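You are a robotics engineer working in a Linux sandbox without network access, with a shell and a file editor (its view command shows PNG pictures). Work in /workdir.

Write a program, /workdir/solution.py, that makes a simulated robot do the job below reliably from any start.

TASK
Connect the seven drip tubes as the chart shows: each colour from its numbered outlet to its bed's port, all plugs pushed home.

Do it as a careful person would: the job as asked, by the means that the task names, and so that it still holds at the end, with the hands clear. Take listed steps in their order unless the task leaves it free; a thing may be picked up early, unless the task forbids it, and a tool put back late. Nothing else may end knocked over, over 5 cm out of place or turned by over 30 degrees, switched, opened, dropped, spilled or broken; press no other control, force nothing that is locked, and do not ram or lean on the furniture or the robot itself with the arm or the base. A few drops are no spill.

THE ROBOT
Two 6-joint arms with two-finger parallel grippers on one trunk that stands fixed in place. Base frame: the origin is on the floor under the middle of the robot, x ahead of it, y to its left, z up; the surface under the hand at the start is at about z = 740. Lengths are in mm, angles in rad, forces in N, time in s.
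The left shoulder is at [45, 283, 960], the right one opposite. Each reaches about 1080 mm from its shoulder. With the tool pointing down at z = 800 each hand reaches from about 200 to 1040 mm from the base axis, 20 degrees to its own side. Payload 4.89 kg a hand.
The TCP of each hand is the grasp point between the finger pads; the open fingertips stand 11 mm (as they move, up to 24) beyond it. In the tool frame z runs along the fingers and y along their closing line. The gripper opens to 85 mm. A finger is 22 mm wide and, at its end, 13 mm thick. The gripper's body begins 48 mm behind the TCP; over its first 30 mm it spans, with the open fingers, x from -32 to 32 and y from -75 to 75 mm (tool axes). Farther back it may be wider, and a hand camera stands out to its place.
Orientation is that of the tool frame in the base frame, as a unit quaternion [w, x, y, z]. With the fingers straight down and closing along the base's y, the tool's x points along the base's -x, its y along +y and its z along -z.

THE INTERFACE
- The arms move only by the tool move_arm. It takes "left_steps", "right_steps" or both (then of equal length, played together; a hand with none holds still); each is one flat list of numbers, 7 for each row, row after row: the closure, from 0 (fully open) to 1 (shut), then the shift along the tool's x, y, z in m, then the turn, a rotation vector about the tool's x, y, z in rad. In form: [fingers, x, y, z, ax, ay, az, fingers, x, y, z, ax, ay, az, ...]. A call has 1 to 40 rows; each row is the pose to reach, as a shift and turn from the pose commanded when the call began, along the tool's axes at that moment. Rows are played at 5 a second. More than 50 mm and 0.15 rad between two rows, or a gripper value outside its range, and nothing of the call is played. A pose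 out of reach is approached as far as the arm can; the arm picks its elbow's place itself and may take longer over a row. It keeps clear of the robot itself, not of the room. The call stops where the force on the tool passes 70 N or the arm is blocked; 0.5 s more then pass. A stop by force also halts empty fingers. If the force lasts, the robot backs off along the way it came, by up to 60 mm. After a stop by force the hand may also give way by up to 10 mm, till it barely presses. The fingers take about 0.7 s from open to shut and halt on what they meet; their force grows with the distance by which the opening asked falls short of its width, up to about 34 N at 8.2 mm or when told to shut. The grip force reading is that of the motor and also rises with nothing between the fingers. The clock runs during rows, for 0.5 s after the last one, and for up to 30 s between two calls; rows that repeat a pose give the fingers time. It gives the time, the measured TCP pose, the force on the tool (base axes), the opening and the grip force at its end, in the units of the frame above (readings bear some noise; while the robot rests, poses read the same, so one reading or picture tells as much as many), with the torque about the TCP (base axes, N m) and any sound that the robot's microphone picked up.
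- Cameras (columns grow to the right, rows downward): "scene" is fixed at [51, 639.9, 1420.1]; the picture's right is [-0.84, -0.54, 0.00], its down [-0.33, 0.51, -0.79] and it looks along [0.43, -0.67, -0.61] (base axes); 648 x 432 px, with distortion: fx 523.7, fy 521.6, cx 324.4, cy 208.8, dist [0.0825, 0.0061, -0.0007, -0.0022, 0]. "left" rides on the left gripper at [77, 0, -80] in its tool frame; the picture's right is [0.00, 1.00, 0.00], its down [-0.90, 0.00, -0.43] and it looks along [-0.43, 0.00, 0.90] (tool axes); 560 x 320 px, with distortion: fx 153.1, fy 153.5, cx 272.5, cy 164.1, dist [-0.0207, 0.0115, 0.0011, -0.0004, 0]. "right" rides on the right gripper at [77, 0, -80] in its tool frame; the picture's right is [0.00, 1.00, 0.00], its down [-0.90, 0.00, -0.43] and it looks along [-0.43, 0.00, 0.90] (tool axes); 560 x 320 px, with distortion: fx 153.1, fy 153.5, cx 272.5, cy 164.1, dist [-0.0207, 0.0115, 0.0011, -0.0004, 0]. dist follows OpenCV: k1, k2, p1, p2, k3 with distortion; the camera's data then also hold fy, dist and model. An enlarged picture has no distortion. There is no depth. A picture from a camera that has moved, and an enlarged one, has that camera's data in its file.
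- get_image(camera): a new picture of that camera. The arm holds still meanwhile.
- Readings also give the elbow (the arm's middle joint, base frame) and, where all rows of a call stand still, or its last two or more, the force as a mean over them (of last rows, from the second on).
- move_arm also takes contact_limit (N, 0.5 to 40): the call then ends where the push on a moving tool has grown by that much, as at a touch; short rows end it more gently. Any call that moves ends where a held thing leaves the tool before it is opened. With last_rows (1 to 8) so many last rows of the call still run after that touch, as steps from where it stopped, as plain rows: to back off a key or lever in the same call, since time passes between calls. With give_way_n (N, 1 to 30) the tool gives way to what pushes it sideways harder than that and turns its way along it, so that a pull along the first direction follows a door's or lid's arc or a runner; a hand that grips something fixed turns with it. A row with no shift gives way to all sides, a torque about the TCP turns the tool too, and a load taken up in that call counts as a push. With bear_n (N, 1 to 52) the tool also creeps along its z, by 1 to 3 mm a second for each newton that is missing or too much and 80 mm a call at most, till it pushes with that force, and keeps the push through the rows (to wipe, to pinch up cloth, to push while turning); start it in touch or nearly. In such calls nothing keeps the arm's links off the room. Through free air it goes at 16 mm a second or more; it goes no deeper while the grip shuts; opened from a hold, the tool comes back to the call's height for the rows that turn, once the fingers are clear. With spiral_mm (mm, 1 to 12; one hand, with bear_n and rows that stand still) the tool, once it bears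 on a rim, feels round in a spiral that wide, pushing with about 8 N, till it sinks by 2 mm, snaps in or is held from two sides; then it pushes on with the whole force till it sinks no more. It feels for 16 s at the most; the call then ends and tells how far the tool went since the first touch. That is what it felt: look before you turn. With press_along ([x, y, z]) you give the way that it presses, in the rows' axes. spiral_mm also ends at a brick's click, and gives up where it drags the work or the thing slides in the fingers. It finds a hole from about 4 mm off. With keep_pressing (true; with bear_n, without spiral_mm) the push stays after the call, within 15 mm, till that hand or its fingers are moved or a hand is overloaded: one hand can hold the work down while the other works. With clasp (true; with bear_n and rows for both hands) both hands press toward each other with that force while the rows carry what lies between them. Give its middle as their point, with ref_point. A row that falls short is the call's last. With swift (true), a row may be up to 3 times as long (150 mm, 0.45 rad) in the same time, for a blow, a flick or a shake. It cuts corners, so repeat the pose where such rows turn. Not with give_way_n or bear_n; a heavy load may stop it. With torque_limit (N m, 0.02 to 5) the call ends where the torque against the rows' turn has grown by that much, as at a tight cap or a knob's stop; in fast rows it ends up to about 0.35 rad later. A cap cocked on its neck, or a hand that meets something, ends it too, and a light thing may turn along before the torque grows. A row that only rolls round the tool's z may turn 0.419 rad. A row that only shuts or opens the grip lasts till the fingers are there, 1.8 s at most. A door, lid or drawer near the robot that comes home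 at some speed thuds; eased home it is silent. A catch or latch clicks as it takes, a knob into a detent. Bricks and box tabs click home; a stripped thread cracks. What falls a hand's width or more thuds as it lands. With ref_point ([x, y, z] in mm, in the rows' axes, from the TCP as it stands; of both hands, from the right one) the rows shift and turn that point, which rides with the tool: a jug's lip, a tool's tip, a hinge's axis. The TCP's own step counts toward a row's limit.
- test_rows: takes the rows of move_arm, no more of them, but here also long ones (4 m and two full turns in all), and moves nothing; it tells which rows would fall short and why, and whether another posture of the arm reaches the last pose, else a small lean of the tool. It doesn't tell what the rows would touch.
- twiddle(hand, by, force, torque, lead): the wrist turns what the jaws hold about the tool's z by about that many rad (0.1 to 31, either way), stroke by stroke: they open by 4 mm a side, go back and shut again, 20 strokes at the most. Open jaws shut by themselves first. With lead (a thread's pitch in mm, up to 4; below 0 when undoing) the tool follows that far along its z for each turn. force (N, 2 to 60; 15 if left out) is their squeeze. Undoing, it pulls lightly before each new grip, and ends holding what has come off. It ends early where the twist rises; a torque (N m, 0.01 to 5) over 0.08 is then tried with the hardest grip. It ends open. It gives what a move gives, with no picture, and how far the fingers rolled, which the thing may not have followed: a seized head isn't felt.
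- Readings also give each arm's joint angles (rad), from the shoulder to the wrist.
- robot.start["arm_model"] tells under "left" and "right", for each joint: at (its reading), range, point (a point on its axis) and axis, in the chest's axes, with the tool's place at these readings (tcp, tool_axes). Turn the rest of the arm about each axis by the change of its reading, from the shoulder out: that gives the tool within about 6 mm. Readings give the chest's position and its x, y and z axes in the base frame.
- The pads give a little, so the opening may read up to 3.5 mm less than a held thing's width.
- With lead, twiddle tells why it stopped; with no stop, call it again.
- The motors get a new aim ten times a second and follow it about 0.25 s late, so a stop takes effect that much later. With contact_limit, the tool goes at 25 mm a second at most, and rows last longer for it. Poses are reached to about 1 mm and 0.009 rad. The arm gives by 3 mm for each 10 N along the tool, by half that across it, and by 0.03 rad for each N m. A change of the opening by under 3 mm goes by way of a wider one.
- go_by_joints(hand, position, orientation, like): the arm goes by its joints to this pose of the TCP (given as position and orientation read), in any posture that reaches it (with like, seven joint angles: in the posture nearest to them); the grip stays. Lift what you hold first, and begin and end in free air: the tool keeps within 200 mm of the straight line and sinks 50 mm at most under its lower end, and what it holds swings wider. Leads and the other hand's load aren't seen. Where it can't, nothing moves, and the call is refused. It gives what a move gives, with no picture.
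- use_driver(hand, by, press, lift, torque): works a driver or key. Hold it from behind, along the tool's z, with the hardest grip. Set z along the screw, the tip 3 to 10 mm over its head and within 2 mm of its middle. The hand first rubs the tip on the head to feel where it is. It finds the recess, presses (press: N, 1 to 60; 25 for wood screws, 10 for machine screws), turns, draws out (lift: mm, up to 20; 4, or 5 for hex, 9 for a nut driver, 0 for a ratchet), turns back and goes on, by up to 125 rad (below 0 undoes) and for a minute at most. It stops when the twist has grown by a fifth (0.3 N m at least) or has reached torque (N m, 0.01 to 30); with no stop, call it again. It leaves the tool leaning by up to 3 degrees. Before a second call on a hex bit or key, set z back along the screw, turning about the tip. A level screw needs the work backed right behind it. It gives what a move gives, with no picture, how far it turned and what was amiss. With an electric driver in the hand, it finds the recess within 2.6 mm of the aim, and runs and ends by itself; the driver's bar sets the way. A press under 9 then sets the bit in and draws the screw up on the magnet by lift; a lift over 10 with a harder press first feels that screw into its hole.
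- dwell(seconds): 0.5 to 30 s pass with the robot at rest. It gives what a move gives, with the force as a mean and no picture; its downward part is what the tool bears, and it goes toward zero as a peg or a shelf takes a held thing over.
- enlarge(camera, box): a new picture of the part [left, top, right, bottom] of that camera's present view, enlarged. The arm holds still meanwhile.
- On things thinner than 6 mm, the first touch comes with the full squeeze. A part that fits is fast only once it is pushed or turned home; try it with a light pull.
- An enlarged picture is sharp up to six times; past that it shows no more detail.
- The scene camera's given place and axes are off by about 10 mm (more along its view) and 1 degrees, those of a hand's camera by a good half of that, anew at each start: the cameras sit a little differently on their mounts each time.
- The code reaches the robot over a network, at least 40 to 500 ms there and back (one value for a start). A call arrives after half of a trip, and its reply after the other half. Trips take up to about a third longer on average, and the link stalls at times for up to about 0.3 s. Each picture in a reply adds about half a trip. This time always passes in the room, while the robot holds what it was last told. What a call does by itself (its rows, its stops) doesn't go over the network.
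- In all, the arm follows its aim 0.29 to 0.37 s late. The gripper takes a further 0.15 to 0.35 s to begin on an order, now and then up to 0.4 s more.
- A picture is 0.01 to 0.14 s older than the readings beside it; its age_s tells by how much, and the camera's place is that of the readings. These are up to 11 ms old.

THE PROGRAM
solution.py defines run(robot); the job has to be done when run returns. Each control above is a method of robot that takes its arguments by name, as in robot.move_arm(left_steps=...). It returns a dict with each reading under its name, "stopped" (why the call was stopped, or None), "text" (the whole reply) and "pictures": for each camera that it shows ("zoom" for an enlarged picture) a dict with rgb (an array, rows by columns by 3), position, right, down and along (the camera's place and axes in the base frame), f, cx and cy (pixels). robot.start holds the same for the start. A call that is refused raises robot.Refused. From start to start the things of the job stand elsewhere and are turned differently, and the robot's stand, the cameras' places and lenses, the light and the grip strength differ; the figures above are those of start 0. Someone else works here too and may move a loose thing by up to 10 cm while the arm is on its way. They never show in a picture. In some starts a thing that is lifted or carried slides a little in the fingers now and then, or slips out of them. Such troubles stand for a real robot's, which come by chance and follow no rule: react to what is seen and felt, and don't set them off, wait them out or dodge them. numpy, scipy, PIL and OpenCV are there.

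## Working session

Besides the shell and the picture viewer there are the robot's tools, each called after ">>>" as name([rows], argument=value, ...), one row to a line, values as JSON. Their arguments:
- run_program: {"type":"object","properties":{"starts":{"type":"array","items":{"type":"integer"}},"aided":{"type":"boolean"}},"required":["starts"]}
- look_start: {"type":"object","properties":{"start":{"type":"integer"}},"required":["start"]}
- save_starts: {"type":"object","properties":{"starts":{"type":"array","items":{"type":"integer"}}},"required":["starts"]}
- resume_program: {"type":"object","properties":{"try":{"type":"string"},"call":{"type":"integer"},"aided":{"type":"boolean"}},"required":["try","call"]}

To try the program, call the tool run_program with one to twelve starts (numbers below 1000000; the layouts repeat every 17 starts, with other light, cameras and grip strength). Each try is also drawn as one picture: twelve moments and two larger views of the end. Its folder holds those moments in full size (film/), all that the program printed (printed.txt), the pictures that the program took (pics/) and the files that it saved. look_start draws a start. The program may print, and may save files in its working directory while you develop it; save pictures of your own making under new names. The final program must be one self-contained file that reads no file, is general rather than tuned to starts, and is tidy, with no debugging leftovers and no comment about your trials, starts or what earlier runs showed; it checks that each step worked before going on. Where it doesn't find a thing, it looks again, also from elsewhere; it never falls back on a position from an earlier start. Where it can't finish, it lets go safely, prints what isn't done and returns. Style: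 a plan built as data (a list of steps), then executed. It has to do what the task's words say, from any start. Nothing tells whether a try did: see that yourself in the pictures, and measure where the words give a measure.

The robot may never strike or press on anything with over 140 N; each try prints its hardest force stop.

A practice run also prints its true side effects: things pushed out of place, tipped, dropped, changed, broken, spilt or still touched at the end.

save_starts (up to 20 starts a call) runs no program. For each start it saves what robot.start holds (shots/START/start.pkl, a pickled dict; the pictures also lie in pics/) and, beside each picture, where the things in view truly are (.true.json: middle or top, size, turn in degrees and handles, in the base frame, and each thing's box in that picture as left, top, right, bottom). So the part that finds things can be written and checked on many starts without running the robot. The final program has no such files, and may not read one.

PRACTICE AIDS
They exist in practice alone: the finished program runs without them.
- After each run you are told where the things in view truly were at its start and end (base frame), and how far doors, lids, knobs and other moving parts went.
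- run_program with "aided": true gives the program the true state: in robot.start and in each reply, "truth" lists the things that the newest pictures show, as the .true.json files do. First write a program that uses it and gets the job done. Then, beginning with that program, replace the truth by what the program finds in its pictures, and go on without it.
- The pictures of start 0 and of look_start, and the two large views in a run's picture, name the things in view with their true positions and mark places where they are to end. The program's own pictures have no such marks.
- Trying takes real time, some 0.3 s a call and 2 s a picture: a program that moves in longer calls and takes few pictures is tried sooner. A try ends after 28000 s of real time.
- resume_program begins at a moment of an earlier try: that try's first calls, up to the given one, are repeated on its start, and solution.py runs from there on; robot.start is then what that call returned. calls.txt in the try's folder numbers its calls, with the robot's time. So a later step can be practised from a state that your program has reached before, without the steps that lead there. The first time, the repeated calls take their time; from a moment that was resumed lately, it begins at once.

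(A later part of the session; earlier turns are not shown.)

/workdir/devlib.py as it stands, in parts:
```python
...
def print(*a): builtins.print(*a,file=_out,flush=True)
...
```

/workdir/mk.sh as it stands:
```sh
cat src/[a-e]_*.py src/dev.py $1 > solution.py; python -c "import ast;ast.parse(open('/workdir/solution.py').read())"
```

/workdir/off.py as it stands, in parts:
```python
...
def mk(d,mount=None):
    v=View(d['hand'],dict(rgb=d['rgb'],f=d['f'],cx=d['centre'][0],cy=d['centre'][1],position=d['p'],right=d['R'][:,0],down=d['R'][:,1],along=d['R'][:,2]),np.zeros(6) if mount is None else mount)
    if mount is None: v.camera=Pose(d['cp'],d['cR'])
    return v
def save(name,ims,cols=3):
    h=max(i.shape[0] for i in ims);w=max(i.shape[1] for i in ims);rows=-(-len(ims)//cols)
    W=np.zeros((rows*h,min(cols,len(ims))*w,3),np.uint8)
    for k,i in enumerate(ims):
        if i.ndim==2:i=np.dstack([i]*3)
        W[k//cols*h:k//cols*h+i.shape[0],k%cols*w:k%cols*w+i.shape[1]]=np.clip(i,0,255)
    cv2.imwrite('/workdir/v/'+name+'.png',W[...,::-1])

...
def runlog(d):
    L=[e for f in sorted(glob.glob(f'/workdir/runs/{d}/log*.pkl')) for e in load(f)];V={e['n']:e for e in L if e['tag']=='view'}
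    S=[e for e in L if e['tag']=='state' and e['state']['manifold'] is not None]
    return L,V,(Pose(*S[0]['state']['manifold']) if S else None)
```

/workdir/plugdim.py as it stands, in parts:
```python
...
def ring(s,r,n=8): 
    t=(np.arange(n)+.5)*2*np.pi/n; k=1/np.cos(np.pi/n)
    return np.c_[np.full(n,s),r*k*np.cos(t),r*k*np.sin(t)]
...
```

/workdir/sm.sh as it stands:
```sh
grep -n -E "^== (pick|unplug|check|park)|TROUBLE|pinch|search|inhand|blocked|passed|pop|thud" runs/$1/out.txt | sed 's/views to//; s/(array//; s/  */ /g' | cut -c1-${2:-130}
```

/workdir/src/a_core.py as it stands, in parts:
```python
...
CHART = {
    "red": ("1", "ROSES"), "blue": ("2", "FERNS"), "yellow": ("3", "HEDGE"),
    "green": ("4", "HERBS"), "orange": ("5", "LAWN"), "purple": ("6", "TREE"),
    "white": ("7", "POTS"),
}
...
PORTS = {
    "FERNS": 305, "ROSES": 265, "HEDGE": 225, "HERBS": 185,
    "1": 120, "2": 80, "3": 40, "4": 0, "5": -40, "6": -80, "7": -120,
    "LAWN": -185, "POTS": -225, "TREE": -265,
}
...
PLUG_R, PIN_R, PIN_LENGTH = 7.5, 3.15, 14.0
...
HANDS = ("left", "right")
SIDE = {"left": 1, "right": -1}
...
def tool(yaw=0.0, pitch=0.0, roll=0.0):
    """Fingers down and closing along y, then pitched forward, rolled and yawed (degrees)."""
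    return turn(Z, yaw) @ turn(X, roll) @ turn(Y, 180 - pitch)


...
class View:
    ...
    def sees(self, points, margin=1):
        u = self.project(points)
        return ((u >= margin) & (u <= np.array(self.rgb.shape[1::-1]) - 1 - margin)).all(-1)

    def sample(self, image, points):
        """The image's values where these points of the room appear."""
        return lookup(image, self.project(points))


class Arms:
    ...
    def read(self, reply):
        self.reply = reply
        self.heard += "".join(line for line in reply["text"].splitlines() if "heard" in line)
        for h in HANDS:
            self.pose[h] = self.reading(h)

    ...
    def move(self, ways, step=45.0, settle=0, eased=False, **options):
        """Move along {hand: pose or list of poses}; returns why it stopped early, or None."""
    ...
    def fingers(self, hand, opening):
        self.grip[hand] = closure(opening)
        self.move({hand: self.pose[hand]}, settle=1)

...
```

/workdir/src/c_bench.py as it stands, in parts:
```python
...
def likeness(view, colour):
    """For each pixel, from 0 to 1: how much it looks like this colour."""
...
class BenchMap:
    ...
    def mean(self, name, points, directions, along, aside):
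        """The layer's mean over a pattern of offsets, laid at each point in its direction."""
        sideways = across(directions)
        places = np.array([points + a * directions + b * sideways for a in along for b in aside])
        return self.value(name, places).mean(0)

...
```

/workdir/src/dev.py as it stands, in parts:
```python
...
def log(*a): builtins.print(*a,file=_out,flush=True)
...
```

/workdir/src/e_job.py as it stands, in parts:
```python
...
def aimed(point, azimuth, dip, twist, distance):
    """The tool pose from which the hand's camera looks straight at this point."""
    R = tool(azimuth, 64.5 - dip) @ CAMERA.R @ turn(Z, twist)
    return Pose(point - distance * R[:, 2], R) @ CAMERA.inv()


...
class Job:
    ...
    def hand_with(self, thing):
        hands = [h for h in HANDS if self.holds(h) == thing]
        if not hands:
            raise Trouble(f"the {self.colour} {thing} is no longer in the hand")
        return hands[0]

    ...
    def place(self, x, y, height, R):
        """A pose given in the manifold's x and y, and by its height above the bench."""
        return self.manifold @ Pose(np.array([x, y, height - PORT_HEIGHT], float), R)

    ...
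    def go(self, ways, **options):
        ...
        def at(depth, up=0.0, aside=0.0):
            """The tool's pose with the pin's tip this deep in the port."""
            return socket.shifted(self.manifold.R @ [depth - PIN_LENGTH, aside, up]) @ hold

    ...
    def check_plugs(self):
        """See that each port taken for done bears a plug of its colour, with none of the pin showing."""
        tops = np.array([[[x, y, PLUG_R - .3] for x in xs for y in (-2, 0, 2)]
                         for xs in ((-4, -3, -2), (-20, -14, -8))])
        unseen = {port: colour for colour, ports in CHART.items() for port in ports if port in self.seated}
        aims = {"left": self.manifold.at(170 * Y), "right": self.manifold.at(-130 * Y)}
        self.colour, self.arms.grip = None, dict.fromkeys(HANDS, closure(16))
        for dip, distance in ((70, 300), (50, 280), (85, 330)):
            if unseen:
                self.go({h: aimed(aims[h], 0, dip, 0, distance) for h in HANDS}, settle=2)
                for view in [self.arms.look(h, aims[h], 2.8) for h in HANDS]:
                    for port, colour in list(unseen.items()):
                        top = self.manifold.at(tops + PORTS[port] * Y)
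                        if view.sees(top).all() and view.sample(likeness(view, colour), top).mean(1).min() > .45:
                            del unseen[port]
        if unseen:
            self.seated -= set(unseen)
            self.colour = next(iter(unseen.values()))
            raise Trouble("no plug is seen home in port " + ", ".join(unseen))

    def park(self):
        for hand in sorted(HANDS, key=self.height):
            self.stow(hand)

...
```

```bash
cd /workdir && sh sm.sh 030_start29 170 | head -70; cat t17.py
```

```text
1:== pick_up_tube () blue call 0 cpu 1
5: pinch orange [-170.9 -145.5] [0.7 0.7] 4
23: search 6 [-245.1 -60.7 194.1] [ 11. -3. -99.] 0.7 next [0.64, 0.63]
35: search 9 [-186.2 -88.6 162. ] [ 34. 2. -94.] 0.72 next []
47: inhand 12 [ 0.69 -0. -0.31] 20.6 0.75
61: inhand 16 [ 1.54 0. -3.28] 20.8 0.73
70:== check_plugs () orange call 66 cpu 17
77:!! TROUBLE no plug is seen home in port 1, ROSES, 2, FERNS, HEDGE, 4, HERBS, 6, TREE
83:== pick_up_tube () red call 79 cpu 17
90: pinch purple [-173. -228.7] [1. 0.2] 29
108: search 31 [-192.7 -83.9 182. ] [ 43. -30. -85.] 0.64 next [0.26]
120: search 34 [-168.8 -70.4 165.7] [ 69. 34. -64.] 0.54 next [0.3]
132: inhand 37 [-2.07 0. 1.35] 23.8 0.75
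146: inhand 41 [-1. -0. -0.68] 21.8 0.76
156: inhand 44 [0.42 0. 1.66] 16.4 0.7
165:== unplug ('yellow',) purple call 153 cpu 36
172: #160 t=1219.6 r [-53.5 38.1 12.4] err [ 1.1 1. -1.2] 0.4 F [0.0, 0.3, 0.5] op 14.7 heard: pop
180: search 48 [-165.8 -73.3 159.3] [ 49. -24. -84.] 0.53 next []
192: inhand 51 [0.51 0. 1.23] 21.9 0.76
206: inhand 55 [-1.96 0. -0.15] 19.1 0.77
215:== pick_up_tube () yellow call 198 cpu 43
221: pinch green [-178.7 162.4] [-0.4 -0.9] 62
239: search 64 [-182.2 -59.1 209.2] [-19. -16. -97.] 0.71 next [0.68, 0.68]
251: search 67 [-182.1 -62.1 159.8] [ 70. -19. -69.] 0.65 next []
263: inhand 70 [ 0.97 -0. 0.77] 20.8 0.75
277: inhand 74 [ 0.04 -0. 2.58] 20.4 0.71
286:== pick_up_tube () green call 264 cpu 59
291: pinch blue [-175.6 202.8] [ 0.6 -0.8] 81
309: search 83 [-190.6 -57.7 179.8] [ 28. 12. -95.] 0.7 next []
321: search 86 [-189.6 -71.2 180.3] [ 48. -15. -86.] 0.69 next [0.3]
333: inhand 89 [-1.25 0. 1.29] 21.5 0.76
347: inhand 93 [ 0.69 0. -0.03] 16.9 0.75
356:== pick_up_tube () blue call 330 cpu 73
360: pinch red [-197.1 295. ] [0.7 0.7] 100
378: search 102 [-189.1 -4.6 216.8] [ 7. 28. -96.] 0.72 next [0.7, 0.7]
390: search 105 [-159.4 -82.2 149.3] [ 17. -37. -91.] 0.58 next [0.22, 0.2]
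402: inhand 108 [-1.22 0. 1.8 ] 20.5 0.75
412: inhand 111 [-1.54 0. 1.5 ] 20.8 0.76
426: inhand 115 [0.06 0. 1.7 ] 20.3 0.76
435:== check_plugs () red call 404 cpu 88
from off import *
tops = np.array([[[x, y, PLUG_R - .3] for x in xs for y in (-2, 0, 2)] for xs in ((-4, -3, -2), (-20, -14, -8))])
ims=[]
for d in sys.argv[1:]:
    L,V,m=runlog(d)
    for e in V.values():
        if e['step']=='check_plugs':
            v=mk(e['v']);ims.append(v.rgb)
            print(d,[(p,np.round(v.sample(likeness(v,c),m.at(tops+PORTS[p]*Y)).mean(1),1).tolist()) for c in CHART for p in CHART[c] if v.sees(m.at(tops+PORTS[p]*Y)).all()])
save('a',ims,2)
```

View /workdir/runs/030_start29/film.png

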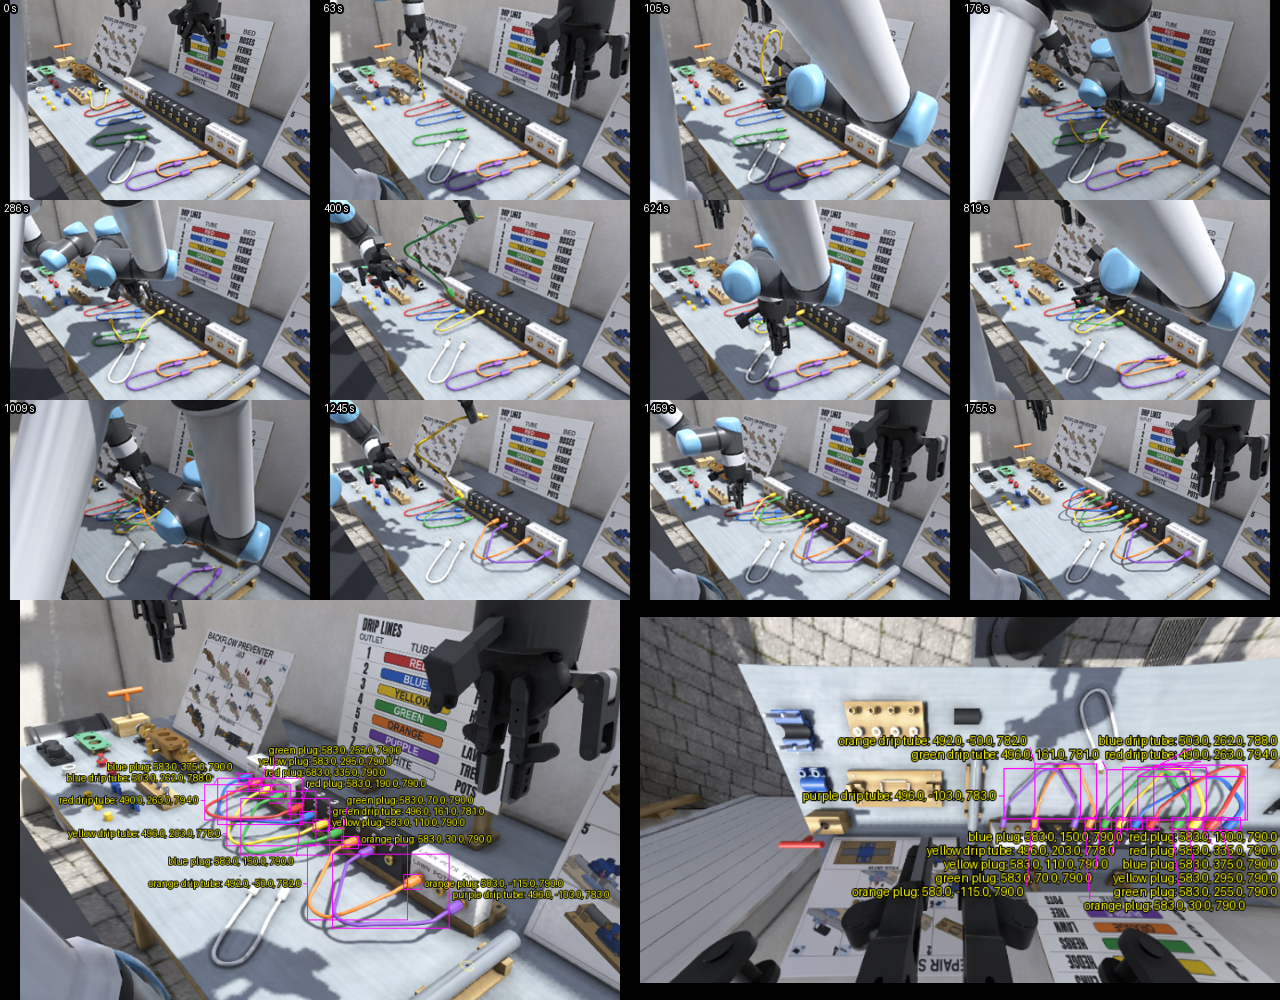

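```bash
cd /workdir && python t17.py 030_start29 | cut -c1-420
```

```text
030_start29 [('1', [0.0, 0.0]), ('ROSES', [0.0, 0.0]), ('2', [0.0, 0.0]), ('FERNS', [0.0, 0.0]), ('3', [1.0, 1.0]), ('HEDGE', [0.0, 0.0]), ('4', [0.0, 0.0]), ('HERBS', [0.0, 1.0])]
030_start29 [('3', [1.0, 1.0]), ('4', [0.10000000149011612, 0.0]), ('5', [1.0, 1.0]), ('LAWN', [1.0, 1.0]), ('6', [0.0, 0.0]), ('TREE', [0.0, 0.0]), ('7', [0.8999999761581421, 0.30000001192092896]), ('POTS', [0.800000011920929, 0.20000000298023224])]
030_start29 [('1', [0.0, 0.0]), ('ROSES', [0.20000000298023224, 0.10000000149011612]), ('2', [0.0, 0.0]), ('FERNS', [0.0, 0.0]), ('3', [1.0, 1.0]), ('HEDGE', [0.0, 0.0]), ('HERBS', [0.0, 0.800000011920929])]
030_start29 [('4', [0.10000000149011612, 0.0]), ('5', [1.0, 1.0]), ('LAWN', [1.0, 1.0]), ('6', [0.0, 0.0]), ('TREE', [0.0, 0.0]), ('7', [0.20000000298023224, 0.10000000149011612]), ('POTS', [0.10000000149011612, 0.699999988079071])]
030_start29 [('1', [0.0, 0.0]), ('ROSES', [0.0, 0.0]), ('2', [0.0, 0.0]), ('FERNS', [0.0, 0.0]), ('3', [1.0, 1.0]), ('HEDGE', [0.0, 0.0]), ('4', [0.0, 0.0]), ('HERBS', [0.0, 0.800000011920929])]
030_start29 [('2', [0.0, 0.0]), ('3', [1.0, 1.0]), ('4', [0.0, 0.20000000298023224]), ('5', [1.0, 1.0]), ('LAWN', [1.0, 1.0]), ('6', [0.0, 0.0]), ('TREE', [0.0, 0.0]), ('7', [0.800000011920929, 1.0]), ('POTS', [1.0, 1.0])]
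030_start29 [('1', [0.8999999761581421, 0.699999988079071]), ('ROSES', [1.0, 1.0]), ('2', [0.4000000059604645, 0.30000001192092896]), ('FERNS', [0.699999988079071, 0.800000011920929]), ('3', [1.0, 1.0]), ('HEDGE', [1.0, 1.0]), ('4', [1.0, 1.0]), ('HERBS', [1.0, 1.0])]
030_start29 [('3', [1.0, 1.0]), ('4', [1.0, 1.0]), ('5', [1.0, 1.0]), ('LAWN', [1.0, 1.0]), ('6', [1.0, 1.0]), ('TREE', [1.0, 1.0]), ('7', [0.8999999761581421, 0.30000001192092896]), ('POTS', [0.5, 0.20000000298023224])]
030_start29 [('1', [1.0, 1.0]), ('ROSES', [1.0, 1.0]), ('2', [1.0, 1.0]), ('FERNS', [1.0, 1.0]), ('3', [1.0, 1.0]), ('HEDGE', [1.0, 1.0]), ('HERBS', [1.0, 1.0])]
030_start29 [('3', [1.0, 1.0]), ('4', [1.0, 1.0]), ('5', [1.0, 1.0]), ('LAWN', [1.0, 1.0]), ('6', [1.0, 1.0]), ('TREE', [1.0, 1.0]), ('7', [0.20000000298023224, 0.0]), ('POTS', [0.10000000149011612, 0.699999988079071])]
030_start29 [('1', [1.0, 1.0]), ('ROSES', [1.0, 1.0]), ('2', [1.0, 1.0]), ('FERNS', [1.0, 1.0]), ('3', [1.0, 1.0]), ('HEDGE', [0.8999999761581421, 1.0]), ('4', [1.0, 1.0]), ('HERBS', [0.8999999761581421, 1.0])]
030_start29 [('2', [1.0, 1.0]), ('3', [1.0, 1.0]), ('4', [1.0, 1.0]), ('5', [1.0, 1.0]), ('LAWN', [1.0, 1.0]), ('6', [1.0, 1.0]), ('TREE', [1.0, 1.0]), ('7', [0.6000000238418579, 1.0]), ('POTS', [0.699999988079071, 0.8999999761581421])]
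```

View /workdir/v/a.png

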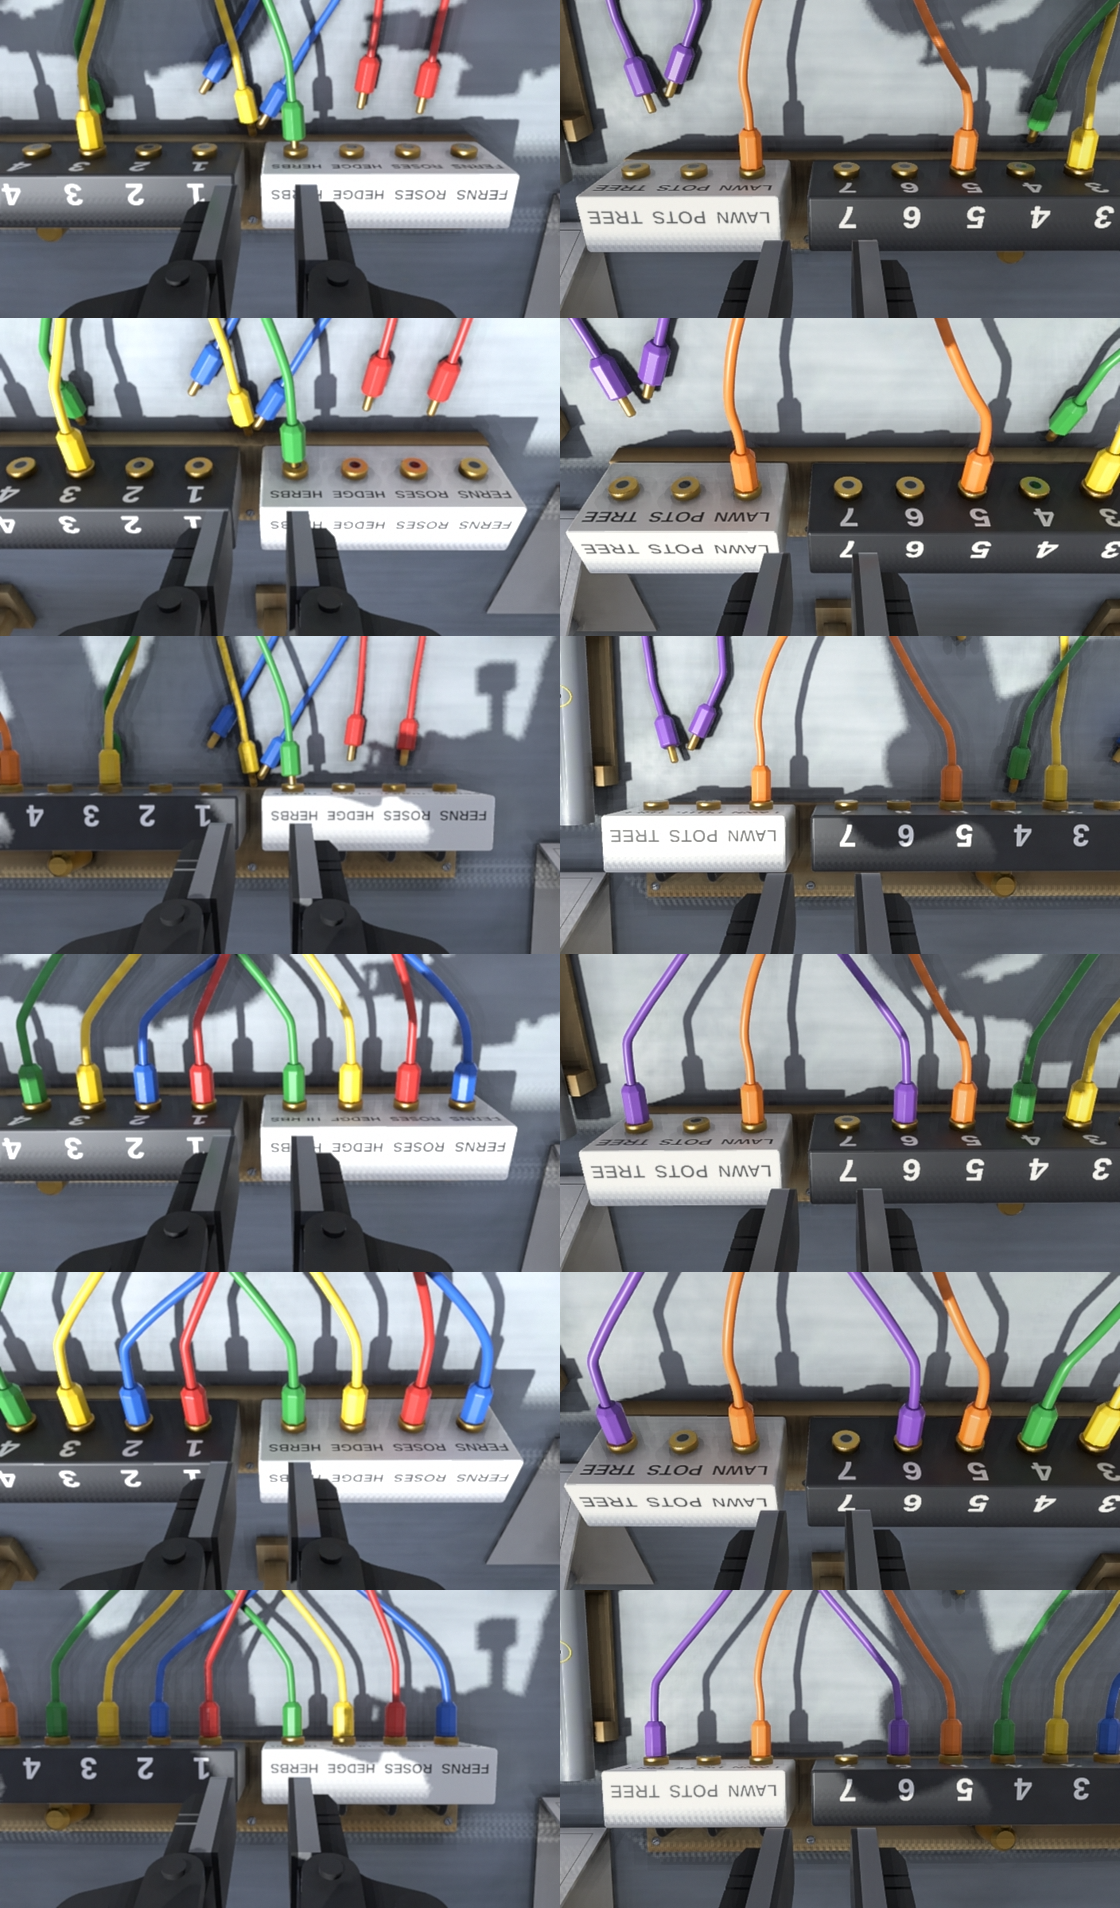

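```bash
cd /workdir && python - <<'E'
def sub(f,a,b):
    s=open(f).read(); assert s.count(a)==1,(f,a,s.count(a)); open(f,'w').write(s.replace(a,b))
e='src/e_job.py'
sub(e,'''        """See that each port taken for done bears a plug of its colour, with none of the pin showing."""
        tops = np.array([[[x, y, PLUG_R - .3] for x in xs for y in (-2, 0, 2)]
                         for xs in ((-4, -3, -2), (-20, -14, -8))])
''','''        """See that each port taken for done bears a plug of its colour, which hides both its pin and the ring."""
        patches = np.array([[[x, y, z] for x in xs for y in (-2, 0, 2)]
                            for xs, z in (((-4, -3, -2), PLUG_R), ((-20, -14, -8), PLUG_R), ((-.5, 0, .5), -7))])
''')
sub(e,'''        for dip, distance in ((70, 300), (50, 280), (85, 330)):
            if unseen:
                self.go({h: aimed(aims[h], 0, dip, 0, distance) for h in HANDS}, settle=2)
''','''        for azimuth, dip in ((0, 52), (-12, 45), (12, 60)):
            if unseen:
                self.go({h: aimed(aims[h], azimuth, dip, 0, 300) for h in HANDS}, settle=2)
''')
sub(e,'''                        top = self.manifold.at(tops + PORTS[port] * Y)
                        if view.sees(top).all() and view.sample(likeness(view, colour), top).mean(1).min() > .45:
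''','''                        spots = self.manifold.at(patches + PORTS[port] * Y)
                        if view.sees(spots).all() and view.sample(likeness(view, colour), spots).mean(1).min() > .45:
''')
E
cat > t17.py <<'E'
from off import *
tops = np.array([[[x, y, z] for x in xs for y in (-2, 0, 2)] for xs, z in (((-4, -3, -2), PLUG_R), ((-20, -14, -8), PLUG_R), ((-.5, 0, .5), -7))])
ims=[]
for d in sys.argv[1:]:
    L,V,m=runlog(d)
    for e in V.values():
        if e['step']=='check_plugs':
            v=mk(e['v']);ims.append(v.rgb)
            print(d,' '.join(p+':'+''.join(str(min(9,int(10*x))) for x in v.sample(likeness(v,c),m.at(tops+PORTS[p]*Y)).mean(1)) for c in CHART for p in CHART[c] if v.sees(m.at(tops+PORTS[p]*Y)).all()))
save('a',ims,3)
E
python t17.py 030_start29
cat > flip_test.py <<'E'

_pu=Job.pick_up_tube
FL=set()
def _pick(self):
    _pu(self)
    if self.colour not in FL:
        FL.add(self.colour);hand=self.hand_with('tube');s=SIDE[hand]
        log('FLIP',self.colour)
        y=self.middle/2+120*s
        self.go({hand:[self.place(-200,y,300,tool(-80*s)),self.place(-200,y,300,tool(-165*s))]},step=20)
        self.arms.move({hand:self.place(-200,y,60,tool(-165*s))},step=5,contact_limit=8)
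        self.arms.fingers(hand,30)
        self.go({hand:[self.place(-200,y,300,tool(-165*s)),self.place(-200,y,300,tool(-80*s))]})
        self.park()
        c=self.colour;ot=Job.open_tubes;Job.open_tubes=lambda j:[c]
        try:_pu(self)
        finally:Job.open_tubes=ot
Job.pick_up_tube=_pick
_ot=Job.open_tubes
Job.open_tubes=lambda j:[c for c in _ot(j) if c in ('red','green','orange','white')]
E
sh mk.sh flip_test.py
```

```text
030_start29 1:000 ROSES:000 2:000 FERNS:000 3:999 HEDGE:000 4:000 HERBS:090
030_start29 3:999 4:100 5:999 LAWN:999 6:000 TREE:000 7:934 POTS:719
030_start29 1:000 ROSES:200 2:000 FERNS:000 3:999 HEDGE:000 HERBS:079
030_start29 4:000 5:999 LAWN:999 6:000 TREE:000 7:100 POTS:171
030_start29 1:000 ROSES:000 2:000 FERNS:000 3:992 HEDGE:000 4:000 HERBS:080
030_start29 2:000 3:996 4:020 5:999 LAWN:999 6:000 TREE:000 7:899 POTS:999
030_start29 1:969 ROSES:999 2:339 FERNS:773 3:998 HEDGE:999 4:999 HERBS:999
030_start29 3:999 4:999 5:999 LAWN:999 6:999 TREE:999 7:824 POTS:429
030_start29 1:999 ROSES:999 2:999 FERNS:999 3:999 HEDGE:999 HERBS:999
030_start29 3:999 4:999 5:999 LAWN:999 6:999 TREE:999 7:100 POTS:070
030_start29 1:995 ROSES:991 2:998 FERNS:990 3:996 HEDGE:994 4:992 HERBS:992
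030_start29 2:997 3:998 4:999 5:999 LAWN:999 6:999 TREE:999 7:598 POTS:687
```

>>> run_program(starts=[18,22,31])

```text
start 18: the program ran to its end; ended at 1115 s after 523 calls; force stops 0; side effects: none; picture: runs/031_start18/film.png
truly, at the start (base frame, mm): red drip tube middle [576.0, 54.0, 746.0]; red plug middle [676.0, 61.0, 747.0], turned -73.0 degrees; red plug middle [662.0, 107.0, 748.0], turned -73.0 degrees; blue drip tube middle [567.0, -105.0, 746.0]; blue plug middle [667.0, -134.0, 747.0], turned -82.0 degrees; blue plug middle [660.0, -86.0, 747.0], turned -83.0 degrees; yellow drip tube middle [540.0, 223.0, 744.0]; yellow plug middle [641.0, 239.0, 747.0], turned -67.0 degrees; yellow plug middle [622.0, 283.0, 747.0], turned -67.0 degrees; green drip tube middle [541.0, -12.0, 744.0]; green plug middle [642.0, 10.0, 747.0], turned -60.0 degrees; green plug middle [618.0, 51.0, 747.0], turned -60.0 degrees; orange drip tube middle [564.0, -269.0, 747.0]; orange plug middle [655.0, -249.0, 747.0], turned -93.0 degrees; orange plug middle [653.0, -297.0, 747.0], turned -93.0 degrees; purple drip tube middle [414.0, -229.0, 744.0]
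truly, at the end (base frame, mm): red drip tube middle [593.0, 169.0, 791.0]; red plug middle [683.0, 90.0, 790.0], turned 90.0 degrees; red plug middle [683.0, 235.0, 790.0], turned -90.0 degrees; blue drip tube middle [513.0, -38.0, 747.0]; blue plug middle [457.0, 50.0, 747.0], turned -170.0 degrees; blue plug middle [482.0, 44.0, 747.0], turned -159.0 degrees; yellow drip tube middle [540.0, 223.0, 744.0]; yellow plug middle [641.0, 239.0, 747.0], turned -67.0 degrees; yellow plug middle [622.0, 283.0, 747.0], turned -67.0 degrees; green drip tube middle [602.0, 57.0, 805.0]; green plug middle [683.0, 155.0, 790.0], turned -88.0 degrees; green plug middle [683.0, -30.0, 790.0], turned 89.0 degrees; orange drip tube middle [601.0, -158.0, 802.0]; orange plug middle [683.0, -215.0, 790.0], turned 89.0 degrees; orange plug middle [683.0, -70.0, 790.0], turned -89.0 degrees; purple drip tube middle [409.0, -237.0, 744.0]
take_plug: the fingers missed the white plug
take_plug: the fingers missed the white plug
take_plug: no white plug was seen dangling
take_plug: the fingers missed the white plug
Not done: the blue tube from outlet 2 to FERNS.
Not done: the yellow tube from outlet 3 to HEDGE.
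Not done: the purple tube from outlet 6 to TREE.

start 22: the program ran to its end; ended at 1226 s after 516 calls; force stops 0; side effects: none; picture: runs/031_start22/film.png
truly, at the start (base frame, mm): red drip tube middle [510.0, 278.0, 744.0]; red plug middle [610.0, 258.0, 747.0], turned -88.0 degrees; red plug middle [609.0, 306.0, 747.0], turned -88.0 degrees; blue drip tube middle [482.0, 115.0, 750.0]; blue plug middle [553.0, 51.0, 748.0], turned 39.0 degrees; blue plug middle [571.0, 75.0, 748.0], turned 73.0 degrees; yellow drip tube middle [546.0, 379.0, 744.0]; yellow plug middle [640.0, 383.0, 747.0], turned -87.0 degrees; yellow plug middle [637.0, 431.0, 747.0], turned -87.0 degrees; green drip tube middle [483.0, 121.0, 746.0]; green plug middle [581.0, 163.0, 747.0], turned -51.0 degrees; green plug middle [523.0, 219.0, 748.0], turned -38.0 degrees; orange drip tube middle [521.0, -133.0, 747.0]; orange plug middle [585.0, -52.0, 747.0], turned -56.0 degrees; orange plug middle [611.0, -92.0, 747.0], turned -56.0 degrees; purple drip tube middle [475.0, -231.0, 744.0]
truly, at the end (base frame, mm): red drip tube middle [548.0, 223.0, 802.0]; red plug middle [633.0, 140.0, 790.0], turned 90.0 degrees; red plug middle [633.0, 285.0, 790.0], turned -89.0 degrees; blue drip tube middle [470.0, 196.0, 744.0]; blue plug middle [369.0, 185.0, 747.0], turned 108.0 degrees; blue plug middle [380.0, 157.0, 747.0], turned 100.0 degrees; yellow drip tube middle [546.0, 379.0, 744.0]; yellow plug middle [640.0, 383.0, 747.0], turned -87.0 degrees; yellow plug middle [637.0, 431.0, 747.0], turned -87.0 degrees; green drip tube middle [546.0, 112.0, 799.0]; green plug middle [633.0, 205.0, 790.0], turned 91.0 degrees; green plug middle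 [633.0, 20.0, 790.0], turned 90.0 degrees; orange drip tube middle [547.0, -96.0, 801.0]; orange plug middle [633.0, -164.0, 790.0], turned 89.0 degrees; orange plug middle [633.0, -20.0, 790.0], turned -88.0 degrees; purple drip tube middle [475.0, -231.0, 744.0]
pick_up_tube: the fingers missed the red tube
take_plug: no green plug was seen dangling
take_plug: no green plug was seen dangling
take_plug: no green plug was seen dangling
Not done: the blue tube from outlet 2 to FERNS.
Not done: the yellow tube from outlet 3 to HEDGE.
Not done: the purple tube from outlet 6 to TREE.

start 31: the program ran to its end; ended at 859 s after 393 calls; force stops 0; side effects: none; picture: runs/031_start31/film.png
truly, at the start (base frame, mm): red drip tube middle [297.0, -8.0, 743.0]; red plug middle [398.0, -16.0, 747.0], turned -81.0 degrees; red plug middle [391.0, 31.0, 747.0], turned -81.0 degrees; blue drip tube middle [480.0, 8.0, 744.0]; blue plug middle [565.0, -48.0, 747.0], turned -110.0 degrees; blue plug middle [581.0, -3.0, 747.0], turned -110.0 degrees; yellow drip tube middle [528.0, 270.0, 744.0]; yellow plug middle [615.0, 257.0, 747.0], turned -105.0 degrees; yellow plug middle [628.0, 303.0, 747.0], turned -105.0 degrees; green drip tube middle [520.0, 147.0, 744.0]; green plug middle [618.0, 119.0, 747.0], turned -92.0 degrees; green plug middle [619.0, 167.0, 747.0], turned -92.0 degrees; orange drip tube middle [521.0, -328.0, 750.0]; orange plug middle [604.0, -276.0, 748.0], turned -67.0 degrees; orange plug middle [623.0, -320.0, 747.0], turned -66.0 degrees; purple drip tube middle [433.0, -289.0, 744.0]
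truly, at the end (base frame, mm): red drip tube middle [544.0, 109.0, 800.0]; red plug middle [633.0, 40.0, 790.0], turned -90.0 degrees; red plug middle [633.0, 185.0, 790.0], turned 91.0 degrees; blue drip tube middle [480.0, 8.0, 744.0]; blue plug middle [565.0, -48.0, 747.0], turned -110.0 degrees; blue plug middle [581.0, -3.0, 747.0], turned -110.0 degrees; yellow drip tube middle [528.0, 270.0, 744.0]; yellow plug middle [615.0, 257.0, 747.0], turned -105.0 degrees; yellow plug middle [628.0, 303.0, 747.0], turned -105.0 degrees; green drip tube middle [549.0, 16.0, 794.0]; green plug middle [633.0, -80.0, 790.0], turned 89.0 degrees; green plug middle [633.0, 105.0, 790.0], turned -89.0 degrees; orange drip tube middle [545.0, -201.0, 801.0]; orange plug middle [633.0, -120.0, 790.0], turned 91.0 degrees; orange plug middle [633.0, -265.0, 790.0], turned -91.0 degrees; purple drip tube middle [433.0, -287.0, 744.0]
Not done: the blue tube from outlet 2 to FERNS.
Not done: the yellow tube from outlet 3 to HEDGE.
Not done: the purple tube from outlet 6 to TREE.
```

```bash
cd /workdir && for s in 18 22 31; do echo "--- $s"; sh sm.sh 031_start$s 120 | grep -v inhand; done
```

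```text
--- 18
20:== pick_up_tube () None call 27 cpu 9
27: pinch red [-142. 111.5] [1. 0.3] 22
46:== pick_up_tube () red call 50 cpu 12
50: pinch red [-216.8 186.4] [0.9 0.4] 27
68: search 29 [-228.7 22.2 175.9] [-30. -9. -95.] 0.72 next []
80: search 32 [-252.3 -55. 162.7] [ 19. -38. -90.] 0.6 next []
126:== pick_up_tube () red call 125 cpu 26
132: pinch white [-224. -94.7] [1. 0.3] 49
151:== pick_up_tube () white call 148 cpu 29
155: pinch white [-157.5 -111.7] [ 1. -0.2] 54
173: search 56 [-142.8 17.6 179.6] [-35. -73. -58.] 0.26 next [0.24, 0.22]
177: search 59 [-146.5 39.9 188. ] [-38. -66. -64.] 0.23 next [0.22, 0.2]
181: search 62 [-308.3 48.3 282.8] [-39. 10. -91.] 0.44 next [0.27, 0.2]
187:!! TROUBLE the fingers missed the white plug
197: search 65 [-123.8 -42.7 121. ] [ 67. -54. -50.] 0.29 next [0.28, 0.28]
201: search 68 [-264.4 99.7 274.2] [-21. 30. -93.] 0.24 next [0.22, 0.22]
205: search 71 [-264.6 99.2 273.7] [-21. 28. -94.] 0.32 next [0.26, 0.26]
211:!! TROUBLE the fingers missed the white plug
221: search 74 [-123. -36.6 124.7] [ 43. -70. -57.] 0.33 next [0.31, 0.24]
225: search 77 [-148.9 36.6 185.1] [-42. -63. -65.] 0.24 next [0.23, 0.21]
229: search 80 [-291.8 -18.8 276.8] [-32. -28. -91.] 0.32 next [0.25, 0.25]
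233: search 83 [-138.4 25.1 158.3] [-31. -80. -52.] 0.26 next [0.24, 0.24]
234:!! TROUBLE no white plug was seen dangling
243:== pick_up_tube () white call 254 cpu 86
249: pinch orange [-149.3 -191.3] [0.8 0.6] 89
268:== pick_up_tube () orange call 277 cpu 90
272: pinch orange [-230.9 -96.4] [ 1. -0.2] 94
289: search 96 [-183.1 21.6 223.3] [-27. 0. -96.] 0.64 next []
301: search 99 [-252.9 109.8 170.5] [ 11. 39. -91.] 0.68 next [0.3]
336:== pick_up_tube () orange call 342 cpu 105
341: pinch green [-134.2 -0.6] [1. 0.3] 113
360:== pick_up_tube () green call 365 cpu 108
364: pinch green [-176.4 -164.7] [ 0.9 -0.5] 118
382: search 120 [-237.4 33. 192.4] [-41. 11. -91.] 0.66 next []
394: search 123 [-245.9 122.6 173.7] [ 23. 35. -91.] 0.66 next []
429:== pick_up_tube () green call 431 cpu 121
435: pinch white [-291.3 -22.3] [0.7 0.7] 141
453: search 143 [-224.5 25.8 186.7] [-36. 8. -93.] 0.5 next [0.26, 0.24]
459:!! TROUBLE the fingers missed the white plug
469: search 146 [-224.1 35.3 184.8] [-20. 30. -93.] 0.51 next [0.2, 0.2]
473: #481 t=1035.7 r [-215.4 30.5 389.2] err [0. 0. 0.] 0.0 F [-0.7, -0.1, 0.0] op 30.4 heard: thud
481: search 149 [-274. 38.1 169.7] [-31. 38. -87.] 0.4 next [0.18]
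516:== check_plugs () white call 518 cpu 145
--- 22
20:== pick_up_tube () None call 27 cpu 8
27: pinch orange [-124.1 -191.2] [0.8 0.6] 22
46:== pick_up_tube () orange call 50 cpu 12
50: pinch orange [-208.6 -116.7] [ 1. -0.1] 27
68: search 29 [-243.4 -16.5 193.4] [-30. 12. -95.] 0.61 next []
80: search 32 [-249.6 59.3 186.4] [ 32. 41. -86.] 0.69 next [0.23, 0.16]
115:== pick_up_tube () orange call 116 cpu 25
121: pinch red [-152. 282.6] [1. 0.] 46
140:== pick_up_tube () red call 139 cpu 29
144: pinch red [-137.9 86.4] [-0.4 -0.9] 51
151:!! TROUBLE the fingers missed the red tube
157:== pick_up_tube () red call 153 cpu 31
163: pinch white [-142.7 -25.9] [0.3 1. ] 56
182:== pick_up_tube () white call 176 cpu 34
186: pinch white [-200.6 -138.8] [ 1. -0.2] 61
204: search 63 [-232.2 -12.1 178.8] [-32. 12. -94.] 0.47 next [0.23, 0.09]
216: search 66 [-258.8 64.8 167. ] [ 25. 45. -86.] 0.35 next []
220: search 69 [-259. 63.8 167.3] [ 19. 49. -85.] 0.33 next []
255:== pick_up_tube () white call 248 cpu 53
260: pinch green [-139.3 150.6] [0.6 0.8] 83
279:== pick_up_tube () green call 271 cpu 56
283: pinch green [-137.9 116.9] [1. 0.3] 88
301: search 90 [-336.2 146.2 88.9] [ 8. 11. -99.] 0.0 next [0.0, 0.0]
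305: search 93 [-329.5 143.8 127.8] [-49. 67. -55.] 0.0 next [0.0, 0.0]
309: search 96 [-325.9 143.2 108.3] [ -4. 55. -83.] 0.0 next [0.0, 0.0]
313: search 99 [-315.5 148.3 59.6] [-10. 57. -82.] 0.0 next [0.0, 0.0]
314:!! TROUBLE no green plug was seen dangling
324: search 102 [-308.7 143.4 90.5] [-18. 65. -74.] 0.0 next [0.0, 0.0]
328: search 105 [-291.8 114.1 132.4] [ 11. 57. -81.] 0.0 next [0.0, 0.0]
332: search 108 [-323.8 139.3 110. ] [ -6. 40. -91.] 0.0 next [0.0, 0.0]
336: search 111 [-317.7 153. 58.6] [-13. 59. -80.] 0.0 next [0.0, 0.0]
337:!! TROUBLE no green plug was seen dangling
347: search 114 [-328.8 129.8 92.8] [-47. 57. -67.] 0.0 next [0.0, 0.0]
351: search 117 [-334. 147.9 125.8] [-11. 69. -72.] 0.0 next [0.0, 0.0]
355: search 120 [-328.5 150.9 100.8] [ -7. 53. -85.] 0.0 next [0.0, 0.0]
359: search 123 [-322.1 139. 73.4] [-30. 68. -67.] 0.0 next [0.0, 0.0]
360:!! TROUBLE no green plug was seen dangling
369:== pick_up_tube () green call 379 cpu 114
374: pinch red [-196.8 83.7] [ 1. -0.1] 129
392: search 131 [-217.6 -30.9 179.3] [-14. -33. -93.] 0.71 next []
404: search 134 [-268.2 -27.1 179.4] [-32. -37. -87.] 0.62 next []
439:== pick_up_tube () red call 445 cpu 129
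443: pinch green [-123.4 48.4] [-0.5 0.9] 148
461: search 150 [-192.4 -15.3 184.8] [ 29. 3. -96.] 0.69 next []
473: search 153 [-187.7 -11. 173.6] [ 44. -8. -89.] 0.64 next [0.16]
508:== check_plugs () green call 511 cpu 147
--- 31
20:== pick_up_tube () None call 27 cpu 9
27: pinch green [-143.8 201.4] [1. 0.] 22
46:== pick_up_tube () green call 50 cpu 13
50: pinch green [-199. 169.3] [1. 0.3] 27
68: search 29 [-244. 68.7 180.1] [-34. -13. -93.] 0.68 next []
80: search 32 [-251.4 -2.8 179.7] [ 27. -39. -88.] 0.59 next []
115:== pick_up_tube () green call 116 cpu 26
121: pinch orange [ -91. -213.] [1. 0.1] 46
140:== pick_up_tube () orange call 139 cpu 29
144: pinch orange [-132.7 -74.3] [ 0.8 -0.5] 51
162: search 53 [-219.8 84.3 185.7] [-23. 0. -97.] 0.65 next []
174: search 56 [-250.8 154.2 165.5] [ 26. 40. -88.] 0.67 next []
209:== pick_up_tube () orange call 205 cpu 44
214: pinch white [-268.4 -72.7] [ 0.5 -0.8] 70
233:== pick_up_tube () white call 228 cpu 48
237: pinch white [-211.7 -85.7] [ 1. -0.3] 75
255: search 77 [-230.8 86.1 176.1] [-32. 13. -94.] 0.48 next [0.22]
267: search 80 [-261.3 165.3 169.7] [ 19. 45. -87.] 0.33 next [0.18, 0.15]
271: search 83 [-261.3 165.2 169.7] [ 19. 45. -87.] 0.34 next [0.27, 0.11]
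306:== pick_up_tube () white call 300 cpu 67
310: pinch red [-311. 50.5] [1. 0.2] 97
329:== pick_up_tube () red call 323 cpu 70
333: pinch red [-202.6 -100.4] [ 0.8 -0.6] 102
350: search 104 [-185.6 64.8 216.2] [-32. 15. -94.] 0.65 next [0.18]
362: search 107 [-251.1 166.1 180.5] [ 28. 39. -87.] 0.62 next []
397:== check_plugs () red call 388 cpu 84
```

```bash
cd /workdir && cat t22.py; python t22.py 031_start22:87,89,90,91,92,103 031_start18:53,55,56,57,58,63; sed -n 279,300p runs/031_start22/out.txt | cut -c1-150; sed -n 140,156p runs/031_start22/out.txt | cut -c1-190
```

```text
from off import *
ims=[]
for a in sys.argv[1:]:
    d,ns=a.split(':');L,V,m=runlog(d)
    for n in map(int,ns.split(',')):
        im=np.ascontiguousarray(V[n]['v']['rgb']);cv2.putText(im,f'{d[-2:]}:{n}',(5,20),0,.7,(255,255,0),2);ims.append(im)
save('a',ims,3)
== pick_up_tube () green call 271 cpu 56
  #272 t=641.7 l [-152.2  234.4  306.2] err [ 0.9 -0.6 -1.7] 0.4 F [0.8, 0.6, 0.1] op 16.7  
  #272 t=641.7 r [-155.4 -145.8  307.5] err [-2.4 -0.8 -0.4] 0.5 F [-0.1, -0.2, -0.6] op 16.5  
   option green 2 cov 0 cost 6.6 [-137.9  116.9]
  pinch green [-137.9  116.9] [1.  0.3] views to 88
  reach True ('l', array([-152.9,  116.9,  -31. ]), array([15.9, -0. ,  0. ]))
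  #278 t=648.2 l [-139.1  118.4   48.7] err [-1.2  1.5 -0.3] 0.3 F [0.0, -0.6, 1.1] op 16.7  
  #278 t=648.2 r [-167.5 -349.   310.6] err [2.5 0.7 0.6] 0.4 F [-0.1, 0.6, 0.4] op 16.5  
  recentre [-11.5  11.3] [96.1 27.6]
  #280 t=650.5 l [-149.2  128.6   35.1] err [0.3 0.4 1.1] 0.3 F [0.5, -0.9, -0.1] op 16.7  
  #281 t=653.5 l [-148.3  127.1  -14.8] err [ 1.2 -1.1 -0.8] 0.3 F [-0.5, 1.0, -0.5] op 16.7  
  #282 t=655.3 l [-148.9  128.2  -22. ] err [ 0.6 -0.  -0. ] 0.3 F [-0.4, 0.0, -0.4] op 16.7  
  #283 t=657.9 l [-150.1  128.2  -24.8] err [-0.6 -0.   2.2] 0.4 F [1.4, -0.3, 0.2] op 16.7 stopped in row 8 (left hand): the force on the tool change
  #284 t=659.0 l [-150.1  128.2  -24.8] err [ 0.   0.  -0.5] 0.0 F [-0.3, 0.1, -0.1] op 16.7  
  #285 t=661.2 l [-149.6  128.3  -24.7] err [0.5 0.1 0.1] 0.3 F [-0.4, 0.5, 0.0] op 5.3  
  #287 t=674.4 l [-148.6  128.   250. ] err [ 0.9 -0.2 -0. ] 0.2 F [0.7, -0.7, 0.0] op 5.3  
== take_plug () green call 287 cpu 59
  #288 t=676.2 r [-170.3 -350.1  309.5] err [-0.3 -0.3 -0.5] 0.4 F [-0.5, -0.9, 0.7] op 40.4  
  #289 t=679.6 l [-215.2  -18.2  391.6] err [-0.2  1.6  1.6] 0.2 F [0.4, 0.3, -0.1] op 5.3  
  #291 t=694.6 r [-281.8 -174.1  176.9] err [ 1.2 -0.1 -0.1] 0.5 F [0.4, 0.3, -0.6] op 40.4  
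  #293 t=696.8 r [-206.4 -167.4  222.8] err [-0.5  0.2  1.5] 0.3 F [-0.3, -0.2, 0.0] op 40.4  
  #295 t=699.0 r [-129.  -175.3  178.3] err [2.3 2.3 1.3] 0.2 F [-0.5, 0.0, 0.8] op 40.4  
== pick_up_tube () red call 139 cpu 29
  #140 t=322.3 l [-153.6  235.8  306.9] err [-0.5  0.8 -1. ] 0.2 F [-1.1, -0.4, 0.3] op 16.4  
  #140 t=322.3 r [-155.3 -143.8  307.5] err [-2.3  1.2 -0.4] 0.3 F [0.1, 0.4, -0.2] op 16.7  
   option red 2 cov 0 cost 5.8 [-137.9   86.4]
  pinch red [-137.9   86.4] [-0.4 -0.9] views to 51
  reach True ('l', array([-152.9,   86.4,  -31. ]), array([-112.1,   -0. ,    0. ]))
  #146 t=330.1 l [-139.2   86.9   48.5] err [-1.3  0.5 -0.5] 0.1 F [-1.0, -0.6, 0.2] op 16.4  
  #146 t=330.1 r [-169.2 -351.1  311. ] err [ 0.8 -1.3  1. ] 0.3 F [0.4, 0.8, 0.2] op 16.7  
  recentre [-6.5  2.6] [-17.3 -98.5]
  #148 t=332.6 l [-145.2   89.4   33.6] err [-0.9  0.4 -0.4] 0.3 F [-0.2, 0.1, -0.2] op 16.4  
  #149 t=335.5 l [-142.8   88.2   -4.3] err [ 1.5 -0.8  9.7] 0.3 F [0.9, 1.9, 2.2] op 16.4 stopped in row 10 (left hand): the force on the tool changed by as much as was asked; the commanded
!! TROUBLE the fingers missed the red tube
== recover () red call 149 cpu 31
  #150 t=337.4 l [-143.2   88.2   -3.9] err [-0.4  0.   0.4] 0.0 F [-1.1, -0.1, 1.0] op 24.5  
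  #151 t=341.6 l [-170.3  311.8  308.5] err [-0.3  1.6 -1.5] 0.6 F [-0.3, -0.2, 0.2] op 24.5  
  #152 t=343.4 r [-169.2 -350.9  311. ] err [0. 0. 0.] 0.0 F [0.4, 1.3, -0.2] op 24.7  
  #153 t=344.6 r [-169.6 -350.   310. ] err [ 0.4 -0.2 -0. ] 0.3 F [0.3, -0.1, 0.5] op 24.7  
```

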